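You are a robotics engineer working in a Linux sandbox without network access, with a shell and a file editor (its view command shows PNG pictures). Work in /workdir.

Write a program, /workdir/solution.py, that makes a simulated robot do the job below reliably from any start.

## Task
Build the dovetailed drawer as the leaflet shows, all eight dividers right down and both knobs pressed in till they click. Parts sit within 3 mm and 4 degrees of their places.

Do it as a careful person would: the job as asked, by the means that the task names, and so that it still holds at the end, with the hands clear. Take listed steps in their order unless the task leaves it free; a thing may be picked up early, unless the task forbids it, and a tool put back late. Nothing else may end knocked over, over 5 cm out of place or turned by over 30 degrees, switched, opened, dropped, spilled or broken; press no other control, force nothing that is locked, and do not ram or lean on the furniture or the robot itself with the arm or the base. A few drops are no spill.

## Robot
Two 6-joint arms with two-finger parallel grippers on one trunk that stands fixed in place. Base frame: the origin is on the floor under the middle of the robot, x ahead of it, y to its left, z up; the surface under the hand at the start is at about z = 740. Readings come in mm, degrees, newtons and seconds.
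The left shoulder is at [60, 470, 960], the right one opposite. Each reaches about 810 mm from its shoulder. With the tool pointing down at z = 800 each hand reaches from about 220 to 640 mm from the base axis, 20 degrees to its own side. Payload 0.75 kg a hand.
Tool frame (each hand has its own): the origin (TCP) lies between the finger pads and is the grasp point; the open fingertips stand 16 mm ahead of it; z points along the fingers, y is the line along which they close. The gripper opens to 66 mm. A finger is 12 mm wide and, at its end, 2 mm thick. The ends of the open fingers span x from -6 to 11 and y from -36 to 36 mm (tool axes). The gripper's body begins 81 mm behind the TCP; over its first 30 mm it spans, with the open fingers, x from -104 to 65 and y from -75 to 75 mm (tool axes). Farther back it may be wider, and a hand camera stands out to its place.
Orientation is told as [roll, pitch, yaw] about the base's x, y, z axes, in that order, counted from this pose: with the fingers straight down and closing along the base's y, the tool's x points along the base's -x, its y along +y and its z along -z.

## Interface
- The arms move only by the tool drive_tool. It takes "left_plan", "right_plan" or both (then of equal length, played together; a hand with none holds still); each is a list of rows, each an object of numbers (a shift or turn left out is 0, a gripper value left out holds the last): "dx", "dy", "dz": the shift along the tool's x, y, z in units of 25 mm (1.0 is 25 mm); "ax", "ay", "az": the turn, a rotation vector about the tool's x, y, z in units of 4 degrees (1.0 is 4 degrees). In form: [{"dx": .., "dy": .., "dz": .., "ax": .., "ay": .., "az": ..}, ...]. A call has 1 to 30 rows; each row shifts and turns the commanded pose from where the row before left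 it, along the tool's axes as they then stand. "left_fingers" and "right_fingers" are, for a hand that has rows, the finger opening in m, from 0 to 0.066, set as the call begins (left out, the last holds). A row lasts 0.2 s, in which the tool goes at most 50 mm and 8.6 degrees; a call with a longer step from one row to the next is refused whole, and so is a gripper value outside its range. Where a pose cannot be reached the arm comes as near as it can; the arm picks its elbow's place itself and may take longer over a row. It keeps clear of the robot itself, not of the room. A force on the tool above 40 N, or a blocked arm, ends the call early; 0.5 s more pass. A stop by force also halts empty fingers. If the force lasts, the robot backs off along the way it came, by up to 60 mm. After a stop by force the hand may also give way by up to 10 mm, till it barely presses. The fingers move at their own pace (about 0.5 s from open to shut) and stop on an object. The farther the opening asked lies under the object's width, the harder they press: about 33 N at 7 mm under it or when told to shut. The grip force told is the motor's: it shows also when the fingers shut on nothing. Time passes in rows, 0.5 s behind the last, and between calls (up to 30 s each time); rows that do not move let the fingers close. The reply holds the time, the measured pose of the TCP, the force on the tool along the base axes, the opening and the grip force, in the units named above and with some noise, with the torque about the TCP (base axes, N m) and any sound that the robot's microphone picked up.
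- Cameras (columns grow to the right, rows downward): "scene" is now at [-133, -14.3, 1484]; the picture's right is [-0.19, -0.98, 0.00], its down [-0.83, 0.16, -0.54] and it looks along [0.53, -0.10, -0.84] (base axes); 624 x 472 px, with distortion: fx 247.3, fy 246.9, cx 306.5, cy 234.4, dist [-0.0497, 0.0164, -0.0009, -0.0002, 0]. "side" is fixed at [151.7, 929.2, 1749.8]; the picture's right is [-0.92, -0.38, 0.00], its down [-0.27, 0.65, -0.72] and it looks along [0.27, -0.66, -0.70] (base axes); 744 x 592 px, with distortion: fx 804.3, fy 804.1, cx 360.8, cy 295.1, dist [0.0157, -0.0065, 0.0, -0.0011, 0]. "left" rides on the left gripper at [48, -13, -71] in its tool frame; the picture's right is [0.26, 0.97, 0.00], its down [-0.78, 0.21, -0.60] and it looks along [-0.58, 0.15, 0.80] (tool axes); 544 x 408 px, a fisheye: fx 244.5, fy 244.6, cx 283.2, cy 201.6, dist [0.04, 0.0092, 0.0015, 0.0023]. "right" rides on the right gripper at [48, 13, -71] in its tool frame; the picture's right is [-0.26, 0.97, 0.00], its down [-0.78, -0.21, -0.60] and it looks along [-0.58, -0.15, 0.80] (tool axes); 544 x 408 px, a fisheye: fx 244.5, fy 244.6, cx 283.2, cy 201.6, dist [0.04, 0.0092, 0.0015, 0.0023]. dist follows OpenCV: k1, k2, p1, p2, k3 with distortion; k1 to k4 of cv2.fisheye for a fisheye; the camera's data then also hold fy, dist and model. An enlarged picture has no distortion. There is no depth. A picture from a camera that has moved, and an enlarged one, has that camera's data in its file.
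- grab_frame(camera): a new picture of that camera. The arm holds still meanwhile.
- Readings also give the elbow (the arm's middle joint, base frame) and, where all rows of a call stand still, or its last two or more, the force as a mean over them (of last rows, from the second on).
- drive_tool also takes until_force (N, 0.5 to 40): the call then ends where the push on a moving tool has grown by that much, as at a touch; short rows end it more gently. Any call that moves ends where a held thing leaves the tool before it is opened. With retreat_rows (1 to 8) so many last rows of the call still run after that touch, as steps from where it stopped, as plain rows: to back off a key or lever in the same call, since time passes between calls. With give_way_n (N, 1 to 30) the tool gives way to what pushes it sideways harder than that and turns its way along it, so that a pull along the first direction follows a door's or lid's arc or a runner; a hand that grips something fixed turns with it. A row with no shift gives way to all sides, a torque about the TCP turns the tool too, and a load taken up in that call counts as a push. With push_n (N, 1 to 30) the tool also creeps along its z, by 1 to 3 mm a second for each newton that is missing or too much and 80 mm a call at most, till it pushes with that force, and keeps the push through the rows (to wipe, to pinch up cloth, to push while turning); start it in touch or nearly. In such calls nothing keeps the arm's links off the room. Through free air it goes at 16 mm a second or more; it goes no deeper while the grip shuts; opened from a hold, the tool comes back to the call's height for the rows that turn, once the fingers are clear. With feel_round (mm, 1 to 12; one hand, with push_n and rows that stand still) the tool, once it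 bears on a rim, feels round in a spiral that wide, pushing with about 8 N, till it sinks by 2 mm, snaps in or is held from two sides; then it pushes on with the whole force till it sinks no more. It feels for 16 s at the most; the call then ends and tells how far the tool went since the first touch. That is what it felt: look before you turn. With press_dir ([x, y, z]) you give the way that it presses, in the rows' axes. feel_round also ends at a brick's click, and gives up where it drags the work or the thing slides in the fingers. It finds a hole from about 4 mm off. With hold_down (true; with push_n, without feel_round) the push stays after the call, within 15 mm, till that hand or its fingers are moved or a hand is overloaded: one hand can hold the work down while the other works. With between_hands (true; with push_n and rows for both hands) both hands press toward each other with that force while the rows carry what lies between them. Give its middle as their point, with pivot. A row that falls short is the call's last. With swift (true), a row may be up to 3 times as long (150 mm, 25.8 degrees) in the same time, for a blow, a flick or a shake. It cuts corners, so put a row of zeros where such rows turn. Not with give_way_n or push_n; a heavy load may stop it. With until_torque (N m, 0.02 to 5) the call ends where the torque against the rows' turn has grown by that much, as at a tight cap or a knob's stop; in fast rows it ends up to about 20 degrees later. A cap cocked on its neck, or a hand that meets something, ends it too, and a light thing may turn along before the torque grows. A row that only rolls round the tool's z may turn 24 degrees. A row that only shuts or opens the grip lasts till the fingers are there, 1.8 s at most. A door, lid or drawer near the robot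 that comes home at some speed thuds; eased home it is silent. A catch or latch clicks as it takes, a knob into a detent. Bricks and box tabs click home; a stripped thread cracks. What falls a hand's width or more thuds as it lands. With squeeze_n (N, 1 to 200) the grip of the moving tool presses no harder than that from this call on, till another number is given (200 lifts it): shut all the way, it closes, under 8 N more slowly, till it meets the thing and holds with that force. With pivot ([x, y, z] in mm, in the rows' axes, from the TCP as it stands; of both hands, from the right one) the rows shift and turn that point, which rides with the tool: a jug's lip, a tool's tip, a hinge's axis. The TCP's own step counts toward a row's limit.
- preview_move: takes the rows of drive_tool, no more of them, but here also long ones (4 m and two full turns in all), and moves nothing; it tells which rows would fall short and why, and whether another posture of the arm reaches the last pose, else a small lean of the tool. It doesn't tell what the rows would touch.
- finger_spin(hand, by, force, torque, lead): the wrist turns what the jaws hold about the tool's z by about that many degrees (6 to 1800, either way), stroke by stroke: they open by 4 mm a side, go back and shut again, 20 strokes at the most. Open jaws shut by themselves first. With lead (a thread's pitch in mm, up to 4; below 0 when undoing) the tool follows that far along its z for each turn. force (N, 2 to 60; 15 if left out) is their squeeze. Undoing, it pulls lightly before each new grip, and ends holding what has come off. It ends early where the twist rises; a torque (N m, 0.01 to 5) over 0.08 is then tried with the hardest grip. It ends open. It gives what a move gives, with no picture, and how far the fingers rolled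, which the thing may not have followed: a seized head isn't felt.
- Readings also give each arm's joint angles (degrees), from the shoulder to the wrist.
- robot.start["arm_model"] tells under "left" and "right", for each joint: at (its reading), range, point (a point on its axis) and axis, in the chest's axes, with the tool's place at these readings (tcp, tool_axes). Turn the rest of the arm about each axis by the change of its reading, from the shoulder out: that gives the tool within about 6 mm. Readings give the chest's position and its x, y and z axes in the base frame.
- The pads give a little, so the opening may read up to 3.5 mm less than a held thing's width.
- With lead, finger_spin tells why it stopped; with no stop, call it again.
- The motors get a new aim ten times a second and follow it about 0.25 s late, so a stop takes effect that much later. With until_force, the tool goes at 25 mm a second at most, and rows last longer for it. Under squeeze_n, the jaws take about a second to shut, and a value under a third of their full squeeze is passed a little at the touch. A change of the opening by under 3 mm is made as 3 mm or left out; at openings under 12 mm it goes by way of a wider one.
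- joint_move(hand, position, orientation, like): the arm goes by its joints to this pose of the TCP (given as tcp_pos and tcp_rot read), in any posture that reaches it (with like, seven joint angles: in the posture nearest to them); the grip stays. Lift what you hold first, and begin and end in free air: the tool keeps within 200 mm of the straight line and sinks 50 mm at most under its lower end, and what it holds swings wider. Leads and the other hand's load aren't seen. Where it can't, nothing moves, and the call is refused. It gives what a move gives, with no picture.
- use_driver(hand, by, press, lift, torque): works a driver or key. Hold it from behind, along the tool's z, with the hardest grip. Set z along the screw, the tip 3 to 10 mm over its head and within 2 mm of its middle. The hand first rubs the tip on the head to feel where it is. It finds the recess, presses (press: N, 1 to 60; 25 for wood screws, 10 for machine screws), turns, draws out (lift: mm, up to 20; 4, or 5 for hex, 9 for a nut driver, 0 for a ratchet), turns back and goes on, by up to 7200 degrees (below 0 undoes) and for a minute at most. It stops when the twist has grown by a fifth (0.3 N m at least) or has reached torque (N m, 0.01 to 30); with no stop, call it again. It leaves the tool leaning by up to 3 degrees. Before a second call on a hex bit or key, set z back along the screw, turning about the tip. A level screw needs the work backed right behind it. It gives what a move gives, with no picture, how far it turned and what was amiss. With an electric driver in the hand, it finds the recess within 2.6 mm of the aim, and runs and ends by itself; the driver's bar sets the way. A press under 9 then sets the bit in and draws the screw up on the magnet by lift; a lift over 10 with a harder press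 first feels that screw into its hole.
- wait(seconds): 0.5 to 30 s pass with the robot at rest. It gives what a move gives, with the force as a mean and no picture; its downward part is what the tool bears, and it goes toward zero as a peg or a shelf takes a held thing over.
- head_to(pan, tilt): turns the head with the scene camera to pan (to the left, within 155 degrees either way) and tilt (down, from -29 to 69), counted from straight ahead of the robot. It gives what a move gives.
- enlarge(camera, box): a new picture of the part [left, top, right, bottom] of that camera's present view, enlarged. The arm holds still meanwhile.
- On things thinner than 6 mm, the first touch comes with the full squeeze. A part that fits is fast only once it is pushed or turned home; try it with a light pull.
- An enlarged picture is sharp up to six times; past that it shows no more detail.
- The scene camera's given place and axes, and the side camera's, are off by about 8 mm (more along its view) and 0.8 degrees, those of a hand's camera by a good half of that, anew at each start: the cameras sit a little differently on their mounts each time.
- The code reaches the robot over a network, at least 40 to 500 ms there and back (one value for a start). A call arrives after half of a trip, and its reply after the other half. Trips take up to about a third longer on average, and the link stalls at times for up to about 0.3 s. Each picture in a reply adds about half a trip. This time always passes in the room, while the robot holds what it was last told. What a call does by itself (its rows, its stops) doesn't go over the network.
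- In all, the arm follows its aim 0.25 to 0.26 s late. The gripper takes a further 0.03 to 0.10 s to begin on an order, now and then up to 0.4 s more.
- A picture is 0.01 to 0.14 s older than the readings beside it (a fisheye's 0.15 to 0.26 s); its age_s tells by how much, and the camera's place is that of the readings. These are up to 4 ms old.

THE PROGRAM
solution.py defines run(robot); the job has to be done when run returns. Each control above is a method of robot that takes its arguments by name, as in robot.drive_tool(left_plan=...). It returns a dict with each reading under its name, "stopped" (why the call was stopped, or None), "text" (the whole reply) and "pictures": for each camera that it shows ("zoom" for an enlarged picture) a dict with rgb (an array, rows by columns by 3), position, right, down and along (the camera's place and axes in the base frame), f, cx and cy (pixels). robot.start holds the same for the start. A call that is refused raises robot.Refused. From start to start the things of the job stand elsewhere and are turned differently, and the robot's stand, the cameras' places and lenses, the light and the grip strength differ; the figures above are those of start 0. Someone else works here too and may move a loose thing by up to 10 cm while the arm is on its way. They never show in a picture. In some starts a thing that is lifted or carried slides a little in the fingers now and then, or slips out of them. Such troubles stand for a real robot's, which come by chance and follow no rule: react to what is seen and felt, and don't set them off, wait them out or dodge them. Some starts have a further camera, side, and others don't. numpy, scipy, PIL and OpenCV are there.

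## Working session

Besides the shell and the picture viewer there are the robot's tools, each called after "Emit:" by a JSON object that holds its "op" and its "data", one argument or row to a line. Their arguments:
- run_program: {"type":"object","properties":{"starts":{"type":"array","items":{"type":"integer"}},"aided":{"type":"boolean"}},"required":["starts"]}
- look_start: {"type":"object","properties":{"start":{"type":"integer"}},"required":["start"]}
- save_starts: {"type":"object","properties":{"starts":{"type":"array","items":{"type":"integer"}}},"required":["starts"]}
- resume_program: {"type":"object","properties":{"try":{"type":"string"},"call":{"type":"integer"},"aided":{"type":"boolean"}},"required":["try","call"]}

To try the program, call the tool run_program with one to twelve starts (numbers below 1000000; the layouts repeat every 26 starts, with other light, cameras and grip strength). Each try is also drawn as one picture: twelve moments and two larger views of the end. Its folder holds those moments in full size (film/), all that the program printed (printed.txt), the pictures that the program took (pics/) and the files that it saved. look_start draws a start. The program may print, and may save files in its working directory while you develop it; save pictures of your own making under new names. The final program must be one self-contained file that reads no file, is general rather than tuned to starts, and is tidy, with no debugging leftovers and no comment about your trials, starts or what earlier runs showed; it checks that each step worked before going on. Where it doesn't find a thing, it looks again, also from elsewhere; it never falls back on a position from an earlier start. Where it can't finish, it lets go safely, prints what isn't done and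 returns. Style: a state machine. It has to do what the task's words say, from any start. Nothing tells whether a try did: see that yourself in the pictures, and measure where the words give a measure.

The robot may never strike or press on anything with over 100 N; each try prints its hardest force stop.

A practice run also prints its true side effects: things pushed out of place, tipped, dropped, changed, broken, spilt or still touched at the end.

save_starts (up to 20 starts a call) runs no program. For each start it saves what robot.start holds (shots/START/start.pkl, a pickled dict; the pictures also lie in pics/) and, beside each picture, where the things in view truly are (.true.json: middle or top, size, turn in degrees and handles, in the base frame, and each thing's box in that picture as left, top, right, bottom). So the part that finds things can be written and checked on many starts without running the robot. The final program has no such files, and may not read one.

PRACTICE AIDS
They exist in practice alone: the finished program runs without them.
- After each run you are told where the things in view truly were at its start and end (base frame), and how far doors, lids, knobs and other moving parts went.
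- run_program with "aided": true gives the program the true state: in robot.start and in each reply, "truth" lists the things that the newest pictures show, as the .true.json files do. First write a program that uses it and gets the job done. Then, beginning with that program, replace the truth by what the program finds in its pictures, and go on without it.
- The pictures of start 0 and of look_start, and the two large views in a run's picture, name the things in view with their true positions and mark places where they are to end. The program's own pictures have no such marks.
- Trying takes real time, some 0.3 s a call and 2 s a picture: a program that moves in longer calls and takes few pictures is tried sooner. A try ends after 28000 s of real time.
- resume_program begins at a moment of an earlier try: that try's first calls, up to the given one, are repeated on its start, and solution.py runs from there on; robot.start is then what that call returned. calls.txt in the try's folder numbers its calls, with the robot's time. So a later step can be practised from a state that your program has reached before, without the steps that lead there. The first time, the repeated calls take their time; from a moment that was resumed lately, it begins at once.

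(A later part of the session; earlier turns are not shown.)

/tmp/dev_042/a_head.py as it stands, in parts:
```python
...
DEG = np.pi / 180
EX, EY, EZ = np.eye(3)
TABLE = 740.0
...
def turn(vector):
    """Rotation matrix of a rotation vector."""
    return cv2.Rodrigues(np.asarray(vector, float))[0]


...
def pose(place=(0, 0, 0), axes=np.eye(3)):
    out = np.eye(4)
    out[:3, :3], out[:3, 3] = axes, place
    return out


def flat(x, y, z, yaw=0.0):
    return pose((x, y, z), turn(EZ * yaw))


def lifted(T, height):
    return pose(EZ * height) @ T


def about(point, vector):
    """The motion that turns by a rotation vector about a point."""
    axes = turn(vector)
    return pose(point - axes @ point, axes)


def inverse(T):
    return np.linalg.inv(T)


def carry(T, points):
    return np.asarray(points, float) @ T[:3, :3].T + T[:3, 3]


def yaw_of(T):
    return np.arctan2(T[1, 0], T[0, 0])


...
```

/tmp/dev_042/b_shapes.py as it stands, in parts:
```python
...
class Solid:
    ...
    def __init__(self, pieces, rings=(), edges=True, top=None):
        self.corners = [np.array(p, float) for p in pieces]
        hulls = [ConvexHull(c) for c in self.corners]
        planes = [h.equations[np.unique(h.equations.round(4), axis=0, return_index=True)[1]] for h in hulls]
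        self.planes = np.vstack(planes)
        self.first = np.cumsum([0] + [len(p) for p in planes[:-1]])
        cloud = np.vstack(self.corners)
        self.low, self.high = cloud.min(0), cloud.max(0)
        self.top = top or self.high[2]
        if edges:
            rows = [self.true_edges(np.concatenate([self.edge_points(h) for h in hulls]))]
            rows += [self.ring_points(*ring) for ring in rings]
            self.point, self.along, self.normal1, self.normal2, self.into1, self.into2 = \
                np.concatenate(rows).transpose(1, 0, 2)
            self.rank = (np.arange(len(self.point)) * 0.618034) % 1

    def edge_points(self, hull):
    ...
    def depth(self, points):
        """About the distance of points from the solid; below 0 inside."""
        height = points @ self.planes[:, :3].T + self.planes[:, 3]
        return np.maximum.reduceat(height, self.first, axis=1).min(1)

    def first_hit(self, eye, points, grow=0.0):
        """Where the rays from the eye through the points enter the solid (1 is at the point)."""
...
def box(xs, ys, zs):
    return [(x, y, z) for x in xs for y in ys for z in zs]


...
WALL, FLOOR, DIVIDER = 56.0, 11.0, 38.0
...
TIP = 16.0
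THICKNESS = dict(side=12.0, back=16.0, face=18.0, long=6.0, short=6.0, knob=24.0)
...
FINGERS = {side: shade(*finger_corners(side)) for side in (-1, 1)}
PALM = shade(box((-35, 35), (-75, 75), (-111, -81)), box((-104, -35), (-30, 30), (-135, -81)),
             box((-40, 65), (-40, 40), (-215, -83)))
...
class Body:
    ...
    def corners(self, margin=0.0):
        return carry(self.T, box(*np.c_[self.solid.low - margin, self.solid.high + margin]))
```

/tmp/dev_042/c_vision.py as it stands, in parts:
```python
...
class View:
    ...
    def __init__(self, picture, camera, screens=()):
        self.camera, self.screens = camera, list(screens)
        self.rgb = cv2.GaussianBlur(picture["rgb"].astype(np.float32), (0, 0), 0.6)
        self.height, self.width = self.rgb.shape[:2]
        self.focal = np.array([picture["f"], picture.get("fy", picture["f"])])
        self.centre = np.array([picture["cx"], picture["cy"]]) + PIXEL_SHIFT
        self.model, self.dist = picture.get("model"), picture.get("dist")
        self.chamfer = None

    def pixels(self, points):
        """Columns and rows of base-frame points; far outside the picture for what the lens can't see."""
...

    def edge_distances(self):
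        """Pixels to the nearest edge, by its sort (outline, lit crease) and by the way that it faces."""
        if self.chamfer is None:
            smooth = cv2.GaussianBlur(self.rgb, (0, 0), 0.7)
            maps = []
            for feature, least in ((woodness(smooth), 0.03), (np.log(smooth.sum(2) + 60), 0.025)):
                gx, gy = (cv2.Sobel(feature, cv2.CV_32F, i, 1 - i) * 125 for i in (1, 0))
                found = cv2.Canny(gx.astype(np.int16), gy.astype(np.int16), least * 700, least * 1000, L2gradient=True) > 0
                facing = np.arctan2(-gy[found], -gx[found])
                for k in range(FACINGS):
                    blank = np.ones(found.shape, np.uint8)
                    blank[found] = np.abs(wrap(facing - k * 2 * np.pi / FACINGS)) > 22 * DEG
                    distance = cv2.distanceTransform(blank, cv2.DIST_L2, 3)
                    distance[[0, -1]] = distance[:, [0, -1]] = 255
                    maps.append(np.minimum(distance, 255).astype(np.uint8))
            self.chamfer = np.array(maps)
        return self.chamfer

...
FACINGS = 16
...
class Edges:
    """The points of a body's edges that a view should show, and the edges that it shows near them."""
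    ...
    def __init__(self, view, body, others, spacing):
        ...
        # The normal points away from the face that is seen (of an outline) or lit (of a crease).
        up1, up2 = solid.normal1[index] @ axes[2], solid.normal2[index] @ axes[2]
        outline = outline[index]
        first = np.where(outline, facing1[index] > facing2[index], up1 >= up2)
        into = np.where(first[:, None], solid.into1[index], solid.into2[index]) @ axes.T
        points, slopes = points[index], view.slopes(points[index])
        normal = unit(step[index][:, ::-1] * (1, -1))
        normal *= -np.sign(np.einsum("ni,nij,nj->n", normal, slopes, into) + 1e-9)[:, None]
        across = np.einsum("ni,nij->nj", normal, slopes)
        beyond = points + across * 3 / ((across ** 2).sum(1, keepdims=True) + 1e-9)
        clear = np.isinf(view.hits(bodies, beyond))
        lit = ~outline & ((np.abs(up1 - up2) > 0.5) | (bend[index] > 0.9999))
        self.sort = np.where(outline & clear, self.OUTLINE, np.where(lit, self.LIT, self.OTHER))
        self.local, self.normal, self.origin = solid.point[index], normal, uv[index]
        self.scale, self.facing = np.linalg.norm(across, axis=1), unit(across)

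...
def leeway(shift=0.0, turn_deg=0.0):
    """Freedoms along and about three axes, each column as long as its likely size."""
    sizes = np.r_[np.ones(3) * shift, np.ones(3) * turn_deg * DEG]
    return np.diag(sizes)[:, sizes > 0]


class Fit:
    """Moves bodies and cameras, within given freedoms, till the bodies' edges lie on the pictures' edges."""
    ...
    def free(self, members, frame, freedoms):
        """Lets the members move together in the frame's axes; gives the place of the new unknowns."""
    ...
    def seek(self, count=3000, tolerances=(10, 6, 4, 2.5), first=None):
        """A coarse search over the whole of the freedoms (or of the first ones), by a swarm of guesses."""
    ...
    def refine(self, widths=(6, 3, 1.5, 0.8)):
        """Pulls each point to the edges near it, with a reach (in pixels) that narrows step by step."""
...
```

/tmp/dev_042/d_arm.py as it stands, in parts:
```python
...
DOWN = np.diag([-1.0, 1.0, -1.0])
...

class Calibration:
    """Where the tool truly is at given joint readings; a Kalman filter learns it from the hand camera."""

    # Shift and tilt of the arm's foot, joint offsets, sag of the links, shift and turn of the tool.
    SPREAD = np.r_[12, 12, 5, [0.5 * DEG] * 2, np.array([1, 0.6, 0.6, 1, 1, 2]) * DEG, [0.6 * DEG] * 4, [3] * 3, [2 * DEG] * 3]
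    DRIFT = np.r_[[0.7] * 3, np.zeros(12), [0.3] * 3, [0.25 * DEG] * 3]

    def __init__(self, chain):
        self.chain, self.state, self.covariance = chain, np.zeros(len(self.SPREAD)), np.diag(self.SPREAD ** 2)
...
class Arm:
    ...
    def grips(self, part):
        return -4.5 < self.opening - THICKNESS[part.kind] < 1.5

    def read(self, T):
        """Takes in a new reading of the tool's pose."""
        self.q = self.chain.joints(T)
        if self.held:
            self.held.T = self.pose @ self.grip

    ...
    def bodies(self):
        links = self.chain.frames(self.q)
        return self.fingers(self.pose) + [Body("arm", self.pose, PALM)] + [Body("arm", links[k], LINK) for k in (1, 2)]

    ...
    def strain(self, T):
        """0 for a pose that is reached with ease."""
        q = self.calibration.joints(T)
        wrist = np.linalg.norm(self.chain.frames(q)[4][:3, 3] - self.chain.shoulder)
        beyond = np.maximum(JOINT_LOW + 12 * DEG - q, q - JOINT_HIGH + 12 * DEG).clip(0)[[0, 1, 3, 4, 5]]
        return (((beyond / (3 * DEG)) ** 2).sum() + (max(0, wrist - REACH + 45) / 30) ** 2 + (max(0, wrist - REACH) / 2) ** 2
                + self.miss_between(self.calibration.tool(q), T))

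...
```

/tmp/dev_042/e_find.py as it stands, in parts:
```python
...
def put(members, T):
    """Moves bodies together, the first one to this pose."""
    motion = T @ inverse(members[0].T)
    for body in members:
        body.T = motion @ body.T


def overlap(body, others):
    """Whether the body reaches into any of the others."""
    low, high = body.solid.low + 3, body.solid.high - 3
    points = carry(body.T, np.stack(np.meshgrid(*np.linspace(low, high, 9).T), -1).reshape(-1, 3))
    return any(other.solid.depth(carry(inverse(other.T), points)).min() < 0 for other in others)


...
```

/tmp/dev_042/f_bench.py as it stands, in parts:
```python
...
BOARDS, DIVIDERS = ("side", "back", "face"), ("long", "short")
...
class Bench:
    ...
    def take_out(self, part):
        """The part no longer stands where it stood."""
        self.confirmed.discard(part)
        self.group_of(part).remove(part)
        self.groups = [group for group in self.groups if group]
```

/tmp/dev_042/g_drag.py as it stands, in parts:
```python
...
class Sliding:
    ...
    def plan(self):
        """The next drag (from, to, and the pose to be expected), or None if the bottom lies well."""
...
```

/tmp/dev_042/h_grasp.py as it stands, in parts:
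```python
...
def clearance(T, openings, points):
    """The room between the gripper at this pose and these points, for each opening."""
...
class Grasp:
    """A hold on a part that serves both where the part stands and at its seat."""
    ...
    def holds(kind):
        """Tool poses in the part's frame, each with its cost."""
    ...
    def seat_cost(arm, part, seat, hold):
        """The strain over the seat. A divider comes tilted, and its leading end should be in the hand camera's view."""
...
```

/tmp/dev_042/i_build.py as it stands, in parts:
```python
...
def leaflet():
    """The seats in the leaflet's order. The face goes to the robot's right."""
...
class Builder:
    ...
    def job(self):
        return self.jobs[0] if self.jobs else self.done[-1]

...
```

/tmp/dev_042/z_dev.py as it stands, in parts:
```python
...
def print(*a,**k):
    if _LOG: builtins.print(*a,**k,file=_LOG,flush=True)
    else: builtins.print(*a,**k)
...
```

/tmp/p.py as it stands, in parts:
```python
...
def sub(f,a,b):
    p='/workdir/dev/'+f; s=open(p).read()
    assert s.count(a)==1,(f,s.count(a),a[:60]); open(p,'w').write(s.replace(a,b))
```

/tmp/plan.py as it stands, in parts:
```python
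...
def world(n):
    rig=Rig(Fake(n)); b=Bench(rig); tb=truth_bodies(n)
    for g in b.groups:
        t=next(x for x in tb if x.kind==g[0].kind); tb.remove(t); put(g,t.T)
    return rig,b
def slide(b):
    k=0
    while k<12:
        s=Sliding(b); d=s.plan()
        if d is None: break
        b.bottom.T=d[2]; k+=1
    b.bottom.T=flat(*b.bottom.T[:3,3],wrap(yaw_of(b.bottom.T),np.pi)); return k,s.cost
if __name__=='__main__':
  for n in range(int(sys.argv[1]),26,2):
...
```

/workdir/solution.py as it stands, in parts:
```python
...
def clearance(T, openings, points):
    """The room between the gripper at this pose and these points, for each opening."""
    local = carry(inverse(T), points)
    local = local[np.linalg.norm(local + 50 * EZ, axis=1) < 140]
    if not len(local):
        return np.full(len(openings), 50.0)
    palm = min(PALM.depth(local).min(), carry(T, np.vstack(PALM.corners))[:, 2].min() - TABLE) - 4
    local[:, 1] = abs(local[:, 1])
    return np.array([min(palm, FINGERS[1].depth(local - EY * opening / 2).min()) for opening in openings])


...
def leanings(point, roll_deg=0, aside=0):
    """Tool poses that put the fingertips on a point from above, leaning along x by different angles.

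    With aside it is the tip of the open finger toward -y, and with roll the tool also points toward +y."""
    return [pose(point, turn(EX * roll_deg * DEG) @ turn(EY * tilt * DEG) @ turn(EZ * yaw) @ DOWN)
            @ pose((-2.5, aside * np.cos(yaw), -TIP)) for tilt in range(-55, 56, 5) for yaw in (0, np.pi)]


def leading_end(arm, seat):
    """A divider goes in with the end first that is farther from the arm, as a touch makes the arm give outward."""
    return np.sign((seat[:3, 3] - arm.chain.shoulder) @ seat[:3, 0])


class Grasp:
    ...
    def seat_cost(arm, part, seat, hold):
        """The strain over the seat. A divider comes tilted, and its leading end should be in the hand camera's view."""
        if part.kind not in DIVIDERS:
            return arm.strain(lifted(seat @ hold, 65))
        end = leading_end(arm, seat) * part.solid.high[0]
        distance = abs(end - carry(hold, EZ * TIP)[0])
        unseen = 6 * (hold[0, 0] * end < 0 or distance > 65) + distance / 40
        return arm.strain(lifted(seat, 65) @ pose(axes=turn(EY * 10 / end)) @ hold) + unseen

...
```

View /workdir/pics/m.png

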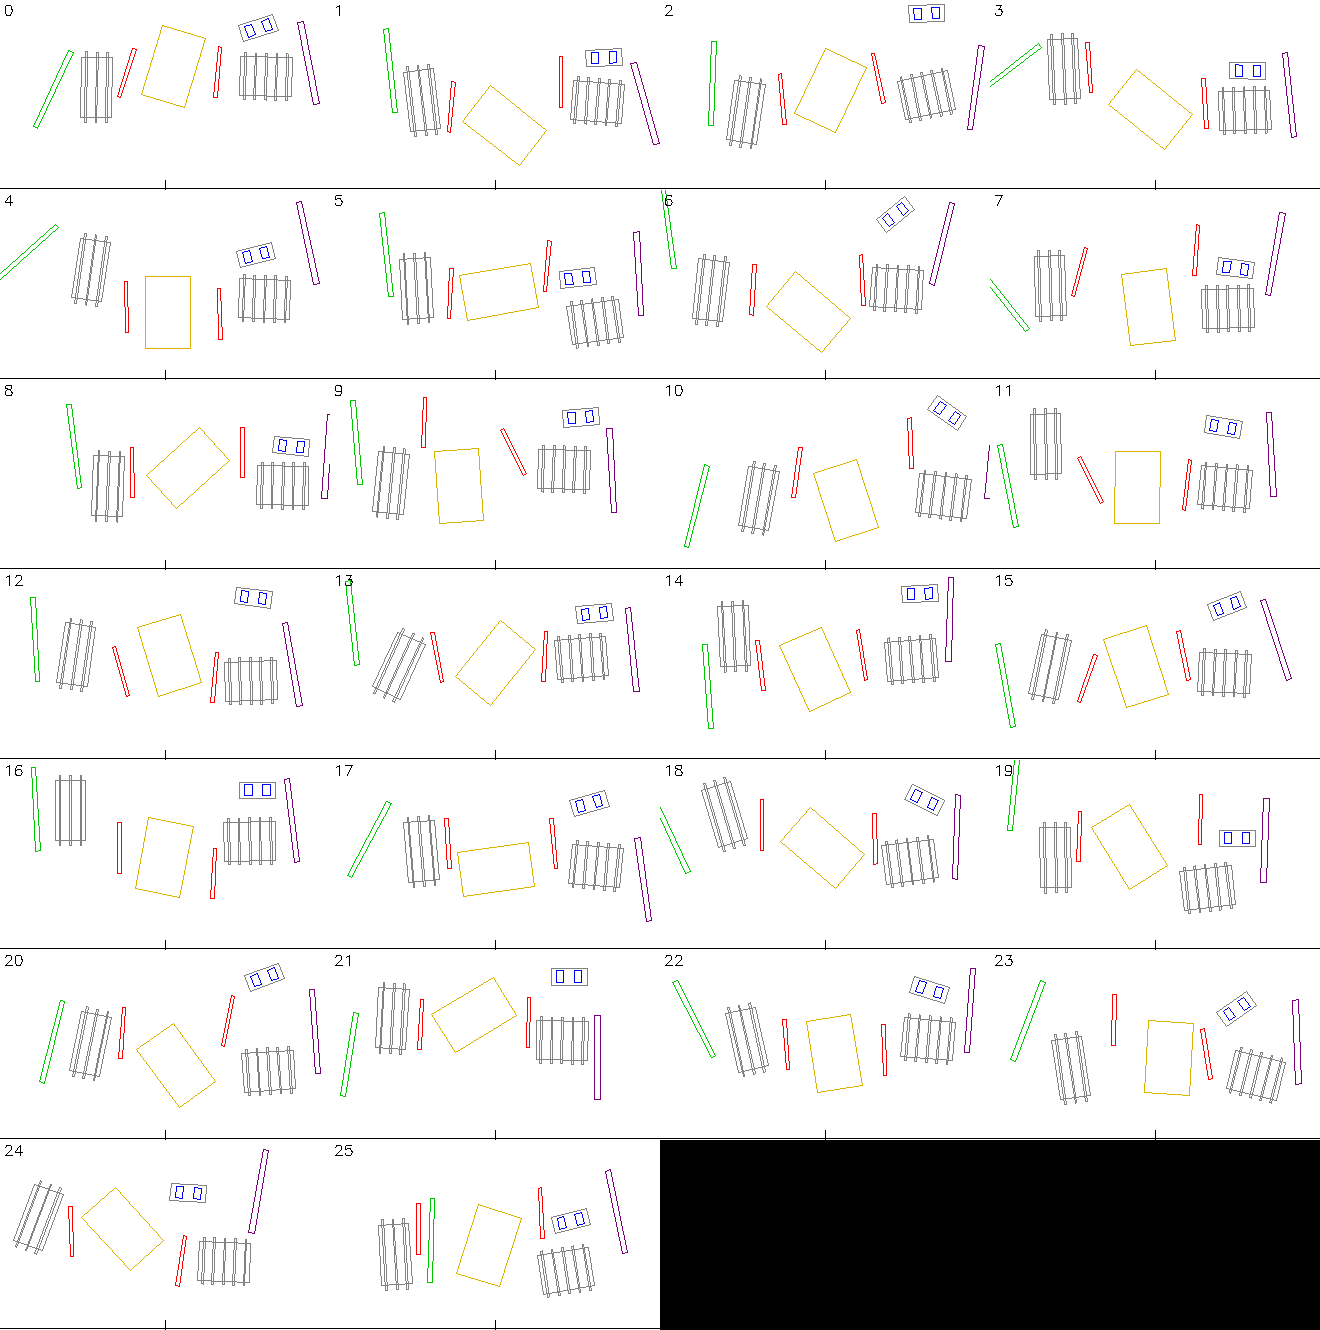

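```bash
cd /workdir; cat > /tmp/r1.py <<'E'
exec(open('/tmp/plan.py').read().split("if __name__")[0])
def detail(rig,b,part,job,k=4):
    seat=b.seat(job.kind,job.place); pts=edge_points([x for x in b.bodies if x is not part]); op=THICKNESS[part.kind]+2*Grasp.MARGINS; R=[]
    for arm in rig.arms:
        for hold,c in Grasp.holds(part.kind):
          for flip in [np.eye(4)] + [flat(0, 0, 0, np.pi)] * (part.kind in DIVIDERS):
            s1=arm.strain(lifted(part.T@hold,50))
            if s1>200: continue
            s2=Grasp.seat_cost(arm,part,seat,flip@hold)
            if s2>200: continue
            rooms=[np.minimum(Grasp.MARGINS,clearance(T@hold,op,pts)).max() for T in(part.T,seat@flip)]
            R.append((c+s1+s2+sum((max(0,7-r)/1.5)**2 for r in rooms),arm.hand,np.arcsin(hold[0,2])/DEG,hold[1,1],carry(hold,(2.5,0,TIP))[0],s1,s2,*rooms))
    for r in sorted(R)[:k]: print('%5.1f %s tilt %3.0f y%2.0f at %3.0f strain %5.1f %5.1f room %4.1f %4.1f'%r)
for n in(24,19,6):
    rig,b=world(n); slide(b); J=leaflet(); print('layout',n)
    for i,j in enumerate(J):
        parts=[p for p in b.bodies if p.kind==j.kind and p not in b.built]
        if (n,i) in((24,4),(6,4),(19,0),(19,1)):
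            for p in parts: print(j.name,p.T[:2,3]); detail(rig,b,p,j,3)
        if i==9 and n!=6: print(j.name); detail(rig,b,parts[2],j)
        t=time.time(); cs=[Grasp.plan(rig.arms,p,b.seat(j.kind,j.place),b.bodies).cost for p in parts]; p=parts[np.argmin(cs)]
        p.T=b.seat(j.kind,j.place); b.take_out(p); p.place=j.place; b.built.append(p)
        if i<2: put(b.built,pose(-EX*6)@b.bottom.T)
        if i==9: print('time',(time.time()-t)/len(parts)); break
E
python /tmp/r1.py
```

```text
layout 24
knob 1 [ 645.69 -108.47]
  6.8 right tilt  40 y 1 at -15 strain   3.0   0.0 room  7.2  9.9
  9.6 right tilt  35 y 1 at -16 strain   6.7   0.0 room  7.3 11.0
 13.8 right tilt  45 y 1 at -15 strain   1.4   0.0 room  7.3  2.8
knob 1 [649.87 -48.62]
162.1 right tilt  40 y 1 at -15 strain 155.3   0.0 room  4.4  9.9
163.4 right tilt  35 y 1 at -16 strain 160.5   0.0 room  7.3 11.0
169.7 right tilt  30 y 1 at -16 strain 167.5   0.0 room  7.3 11.0
short divider 1
 43.1 right tilt  35 y 1 at -16 strain   0.0  10.5 room  6.8 -1.2
 43.4 right tilt -35 y-1 at  16 strain   0.3  10.5 room  6.8 -1.2
 53.1 right tilt  30 y 1 at -16 strain   0.0  34.5 room  7.0  0.9
 53.1 right tilt -30 y-1 at  16 strain   0.0  34.5 room  7.0  0.9
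time 1.6002917289733887
layout 19
the far side [ 561.00  253.00]
  0.7 left tilt -10 y 1 at  20 strain   0.0   0.0 room 11.0 11.0
  0.7 left tilt -10 y-1 at  20 strain   0.0   0.1 room 11.0 11.0
  0.8 left tilt  -5 y 1 at  20 strain   0.0   0.4 room 11.0 11.0
the far side [ 618.00 -152.00]
 35.0 right tilt  50 y 1 at -20 strain   0.0  28.1 room  5.7 11.0
 58.7 right tilt  55 y 1 at -20 strain   0.0  15.1 room -2.0 11.0
 80.9 right tilt  45 y 1 at -20 strain   0.0  75.8 room 11.0 11.0
the near side [ 618.00 -152.00]
146.7 right tilt   0 y-1 at -20 strain 142.1   4.2 room 11.0 11.0
148.0 right tilt  10 y-1 at  20 strain 144.4   2.9 room 11.0 11.0
149.1 right tilt   0 y 1 at -20 strain 146.5   2.1 room 11.0 11.0
short divider 1
 64.8 right tilt  40 y 1 at -16 strain   0.0  13.0 room  5.5 -3.3
 67.5 right tilt -40 y-1 at  16 strain   2.7  13.0 room  5.5 -3.3
 68.4 right tilt  40 y 1 at -20 strain   0.0  12.0 room  5.6 -3.8
 68.7 right tilt  40 y 1 at -23 strain   0.0  11.3 room  5.7 -3.9
time 1.4900859355926515
layout 6
knob 1 [ 759.44 -253.91]
 24.1 right tilt  45 y 1 at -15 strain   9.6   0.0 room  7.3  2.3
 31.6 right tilt  40 y 1 at -15 strain  27.9   0.0 room  7.2  9.1
 70.7 right tilt  50 y 1 at -14 strain   5.5   0.0 room  7.3 -4.6
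knob 1 [ 721.68 -207.28]
  5.8 right tilt  40 y 1 at -15 strain   2.0   0.0 room  7.3  9.1
  9.6 right tilt  35 y 1 at -16 strain   6.7   0.0 room  7.3 11.0
 14.9 right tilt  45 y 1 at -15 strain   0.4   0.0 room  7.2  2.3
time 1.5963154315948487
```

```bash
cd /workdir; cat > dev/h_grasp.py <<'E'


# ---------------------------------------------------------------- grasps

def clearance(T, openings, points):
    """The room between the gripper at this pose and these points, for each opening."""
    local = carry(inverse(T), points)
    local = np.vstack([local[np.linalg.norm(local + 50 * EZ, axis=1) < 140], 140 * EZ])
    palm = min(PALM.depth(local).min(), carry(T, np.vstack(PALM.corners))[:, 2].min() - TABLE) - 4
    local[:, 1] = abs(local[:, 1])
    tips = [carry(T, box((-2.4, 7.5), (-opening / 2, opening / 2), [TIP]))[:, 2].min() - TABLE for opening in openings]
    fingers = [FINGERS[1].depth(local - EY * opening / 2).min() for opening in openings]
    return np.minimum(np.minimum(fingers, palm), 7 + 4 * np.array(tips))


def edge_points(bodies, but=None):
    deck = np.array([(178, y, 832) for y in range(-600, 600, 4)])
    return np.vstack([deck] + [carry(body.T, body.solid.point[::2]) for body in bodies if body is not but])


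def leanings(point, roll_deg=0, aside=0):
    """Tool poses that put the fingertips on a point from above, leaning along x by different angles.

    With aside it is the tip of the open finger toward -y, and with roll the tool also points toward +y."""
    return [pose(point, turn(EX * roll_deg * DEG) @ turn(EY * tilt * DEG) @ turn(EZ * yaw) @ DOWN)
            @ pose((-2.5, aside * np.cos(yaw), -TIP)) for tilt in range(-55, 56, 5) for yaw in (0, np.pi)]


def slant(T):
    """The cost of a tool that does not point straight down."""
    return 16 * (1 + T[2, 2])


def leading_end(arm, seat):
    """A divider goes in with the end first that is farther from the arm, as a touch makes the arm give outward."""
    return np.sign((seat[:3, 3] - arm.chain.shoulder) @ seat[:3, 0])


class Grasp:
    """A hold on a part: the tool's pose in the part's frame, and the way to take the part and to seat it."""

    # The height of the fingertips in the part's frame, and their places along it, between grooves and notches.
    PLACES = dict(side=(WALL - 24, (-19.5, 19.5)), back=(WALL - 26, (-19.7, 19.7, -59, 59)),
                  face=(WALL - 26, (-19.7, 19.7, -59, 59)), long=(DIVIDER - 17, (-19.7, 19.7, -59, 59)),
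                  short=(DIVIDER - 14, (-19.5, 19.5, -16, 16, -23, 23)), knob=(-3.5, (-19,)))
    MARGINS = np.array([11, 9, 7, 5, 3.5])
    STOPOVER, HOPELESS = 35, 90

    def __init__(self, arm, part, hold, cost=0.0):
        self.arm, self.part, self.hold, self.cost = arm, part, hold, cost
        self.opening = self.release = min(66, span(part, hold) + 16)
        self.flip, self.drop = np.eye(4), 0

    @property
    def from_top(self):
        return self.hold[2, 2] < -0.3

    @staticmethod
    def holds(part):
        """Tool poses in the part's frame, each with its cost. A fallen part may also be held by its edges or its foot."""
        height, offsets = Grasp.PLACES[part.kind]
        holds = [(hold, (offset / 30) ** 2 * (part.kind in BOARDS)) for offset in offsets for hold in leanings((offset, 0, height))]
        if part.kind == "knob":
            # The lower corner of a leaning fingertip has to stay above the rails of the tray.
            return [(pose((6 * hold[0, 2], 0, 5 * abs(hold[0, 2]))) @ hold, cost) for hold, cost in holds]
        if part.T[2, 2] < 0.9:
            half = THICKNESS[part.kind] / 2
            rise = part.solid.middle[2] + max(0.7 - half, half - 11) - height
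            holds += [(about(part.solid.middle, EX * k * np.pi / 2) @ lifted(hold, k % 2 * (rise + 5 * abs(hold[0, 2]))), cost)
                      for hold, cost in holds[:92] for k in (1, 2, 3)]
        return holds

    def room(self, T, points):
        """The cost of the fingers' lack of room with the part at this pose, and their best opening."""
        width = span(self.part, self.hold)
        openings = np.minimum(width + 2 * self.MARGINS, 66)
        room = np.minimum((openings - width) / 2, clearance(T @ self.hold, openings, points))
        return (max(0, 7 - room.max()) / 1.5) ** 2, openings[np.argmax(room)]

    def strain_over(self, seat):
        """A divider comes tilted, and its leading end should be in the hand camera's view."""
        if self.part.kind not in DIVIDERS:
            return self.arm.strain(lifted(seat @ self.hold, 65))
        end = leading_end(self.arm, seat) * self.part.solid.high[0]
        distance = abs(end - carry(self.hold, EZ * TIP)[0])
        unseen = 6 * (self.hold[0, 0] * end < 0 or distance > 65) + distance / 40
        return self.arm.strain(lifted(seat, 65) @ pose(axes=turn(EY * 10 / end)) @ self.hold) + unseen

    def plan_seating(self, seat, points, limit):
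        """Gives the cost, or else the limit. A divider may go in either way round, and be let go a little over its seat."""
        ways = 1 + (self.part.kind in DIVIDERS)
        for flip in (np.eye(4), flat(0, 0, 0, np.pi))[:ways * self.from_top]:
            strain = self.strain_over(seat @ flip)
            for drop in (0, 13)[:ways]:
                if strain + 0.7 * drop < limit:
                    lack, opening = self.room(lifted(seat @ flip, drop), points)
                    if strain + 0.7 * drop + lack < limit:
                        limit, self.flip, self.drop, self.release = strain + 0.7 * drop + lack, flip, drop, opening
        return limit

    @classmethod
    def plan(cls, arms, part, seat, points, stopover=STOPOVER):
        """The easiest grasp. One that does not serve at the seat costs a stopover, where the part is taken anew."""
        grasps = [cls(arm, part, hold, cost + slant(part.T @ hold) + arm.strain(lifted(part.T @ hold, 50)))
                  for hold, cost in cls.holds(part) if (part.T @ hold)[2, 2] < 0.2 for arm in arms]
        best = cls(None, part, DOWN, cls.HOPELESS + stopover)
        for grasp in sorted(grasps, key=lambda grasp: grasp.cost):
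            if grasp.cost > min(best.cost, cls.HOPELESS):
                break
            lack, grasp.opening = grasp.room(part.T, points)
            grasp.cost += lack
            grasp.cost += grasp.plan_seating(seat, points, min(stopover, best.cost - grasp.cost + 1))
            best = min(best, grasp, key=lambda grasp: grasp.cost)
        return best
E
cat > /tmp/e1.py <<'E'
exec(open('/tmp/p.py').read())
sub('b_shapes.py',"""        self.top = top or self.high[2]
""","""        self.middle, self.top = (self.low + self.high) / 2, top or self.high[2]
""")
sub('b_shapes.py',"""        return carry(self.T, box(*np.c_[self.solid.low - margin, self.solid.high + margin]))""",
"""        return carry(self.T, box(*np.c_[self.solid.low - margin, self.solid.high + margin]))

    def centre(self):
        return carry(self.T, self.solid.middle)


def span(part, hold):
    \"\"\"How far apart the pads are on a part, with the tool at this pose in the part's frame.\"\"\"
    return part.solid.high[2] if abs(hold[2, 1]) > 0.7 and part.kind != "knob" else THICKNESS[part.kind]""")
sub('d_arm.py',"""        return -4.5 < self.opening - THICKNESS[part.kind] < 1.5""",
"""        return -4.5 < self.opening - span(part, inverse(part.T) @ self.pose) < 1.5""")
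sub('d_arm.py','''class Calibration:''','''class Missing(Trouble):
    """A thing is not where it was thought to be."""


class Calibration:''')
sub('c_vision.py','''    def edge_distances(self):
        """Pixels to the nearest edge, by its sort (outline, lit crease) and by the way that it faces."""
''','''    def overlook(self, bodies):
        """From now on, searches pass over the edges of these bodies."""
        self.chamfer, self.unexplained = None, np.ones(self.rgb.shape[:2], np.uint8)
        for body in bodies:
            for u, v in Edges(self, body, bodies, 1).origin.round().astype(int).tolist():
                cv2.circle(self.unexplained, (u, v), 2, 0, -1)

    def edge_distances(self):
        """Pixels to the nearest edge, by its sort (outline, lit crease) and by the way that it faces."""
''')
sub('c_vision.py',"""        self.chamfer = None

    def pixels""","""        self.chamfer, self.unexplained = None, 1

    def pixels""")
sub('c_vision.py',"""                found = cv2.Canny(gx.astype(np.int16), gy.astype(np.int16), least * 700, least * 1000, L2gradient=True) > 0
""","""                found = cv2.Canny(gx.astype(np.int16), gy.astype(np.int16), least * 700, least * 1000, L2gradient=True)
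                found = found * self.unexplained > 0
""")
E
python /tmp/e1.py
cat >> dev/e_find.py <<'E'


class Fallen:
    """Searches round a part's last place for it, however it lies. Guesses are rows of x, y, z, yaw, pitch and roll."""

    def __init__(self, views, part, others, reach):
        self.views, self.part, self.others, self.reach = views, part, others, reach
        self.dice = np.random.default_rng(0)
        self.use = np.argsort(part.solid.rank)[:500 if part.kind == "knob" else 160]
        self.points = part.solid.point[self.use] - part.solid.middle
        for view in views:
            view.overlook(others)

    def ground(self, places):
        """The height of what is known to stand at these places."""
        low, high = places.min((0, 1)), places.max((0, 1))
        grid = np.mgrid[low[0]:high[0] + 3:3, low[1]:high[1] + 3:3]
        floor = np.c_[grid.reshape(2, -1).T, np.full(grid[0].size, TABLE)]
        eye, share = np.r_[(low + high) / 2, 1e5], np.ones(len(floor))
        for body in self.others:
            share = np.minimum(share, body.solid.first_hit(carry(inverse(body.T), eye), carry(inverse(body.T), floor)))
        cells = ((places - low) / 3).round().astype(int)
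        return (eye[2] + share * (TABLE - eye[2])).reshape(grid[0].shape)[cells[..., 0], cells[..., 1]]

    def guesses(self, count):
        """Poses that rest on something: most of them level, on a face, and heading about as the part last did."""
        dice, knob, quarter = self.dice, self.part.kind == "knob", np.pi / 2
        yaw = yaw_of(self.part.T) + dice.uniform(-1, 1, count) * (np.pi if knob else dice.choice((0.3, 0.8, quarter), count))
        pitch = dice.normal(size=count) * dice.choice((0, 0, 0.2), count) - quarter * knob * (dice.random(count) < 0.2)
        roll = quarter * (dice.integers(4, size=count) + dice.random(count) * (dice.random(count) < 0.5))
        place = self.part.centre()[:2] + dice.normal(size=(count, 2)) * dice.uniform(0.2, 0.6, (count, 1)) * self.reach
        points = self.points[:80] @ Rotation.from_euler("ZYX", np.c_[yaw, pitch, roll]).as_matrix().transpose(0, 2, 1)
        height = (self.ground(points[..., :2] + place[:, None]) - points[..., 2]).max(1)
        return np.c_[place, height, yaw, pitch, roll]

    def scores(self, guesses, tolerance):
        """How much of each guess's outline lies near edges of the pictures."""
        solid, axes = self.part.solid, Rotation.from_euler("ZYX", guesses[:, 3:]).as_matrix()
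        normals, total = (solid.normal1[self.use], solid.normal2[self.use]), 0
        for view in self.views:
            eyes = np.einsum("ni,nij->nj", view.camera.T[:3, 3] - guesses[:, :3], axes)
            facing1, facing2 = (eyes @ normal.T > (normal * self.points).sum(1) for normal in normals)
            i, j = np.nonzero(facing1 != facing2)
            here, ahead, outside = (view.pixels(np.einsum("nij,nj->ni", axes[i], (self.points + step)[j]) + guesses[i, :3])
                                    for step in (0, solid.along[self.use], sum(normals)))
            normal = (ahead - here)[:, ::-1] * (1, -1)
            normal *= np.sign((normal * (outside - here)).sum(1))[:, None]
            layer = np.round(np.arctan2(normal[:, 1], normal[:, 0]) / (2 * np.pi) * FACINGS).astype(int)
            u, v = (here + 0.5).clip(0, (view.width - 1, view.height - 1)).astype(int).T
            outline, darker, lighter = (view.edge_distances()[k, v, u] for k in (
                layer % FACINGS, layer % FACINGS + FACINGS, (layer + FACINGS // 2) % FACINGS + FACINGS))
            width = tolerance * view.focal[0] / np.linalg.norm(eyes, axis=1)[i]
            worth = np.maximum(1 - outline / width, 0.7 * (1 - np.minimum(darker, lighter) / width)).clip(0)
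            total = total + np.bincount(i, worth, len(guesses)) / (np.bincount(i, minlength=len(guesses)) + 5)
        return total

    def candidates(self, count):
        """The best of many guesses climb, each by itself, to better poses near them."""
        guesses = np.array_split(self.guesses(int(8000 + 200 * self.reach)), 20)
        seeds = np.vstack([some[np.argsort(-self.scores(some, 8))[:4]] for some in guesses])
        spread = np.r_[1, 1, 0.5, np.array([0.7, 0.5]) / self.part.solid.high[0], 0.04]
        for tolerance in (8, 6, 5, 4, 3, 2.5, 2, 2):
            steps = self.dice.normal(size=(len(seeds), 70, 6)) * self.dice.random((len(seeds), 70, 1)) * spread * tolerance
            steps[:, 0] = 0
            scores = self.scores((seeds[:, None] + steps).reshape(-1, 6), tolerance).reshape(len(seeds), -1)
            seeds = seeds + steps[np.arange(len(seeds)), scores.argmax(1)]
        return [pose(seed[:3], Rotation.from_euler("ZYX", seed[3:]).as_matrix()) @ pose(-self.part.solid.middle)
                for seed in seeds[np.argsort(-scores.max(1))[:count]]]

    def find(self, likely=()):
        """Puts the part where the pictures bear it out best; gives the support."""
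        part, results = self.part, []
        over = about(part.solid.middle, (EZ if part.kind == "knob" else EX) * np.pi)
        for T in list(likely) + [T @ flip for T in self.candidates(8) for flip in (np.eye(4), over)]:
            part.T = T
            fit = Fit(self.views, [part], self.others)
            fit.free([part], T @ pose(part.solid.middle), leeway(np.array([6, 3, 3]), np.array([6, 2, 2])))
            support, points = fit.seek(1500, (5, 3, 2)).refine((2, 1.5, 1)).support()
            possible = part.centre()[2] > TABLE and not overlap(part, self.others)
            results.append((possible * support * points / (points + 15), part.T))
        support, part.T = max(results, key=lambda result: result[0])
        return support
E
```

```text
(no output)
```

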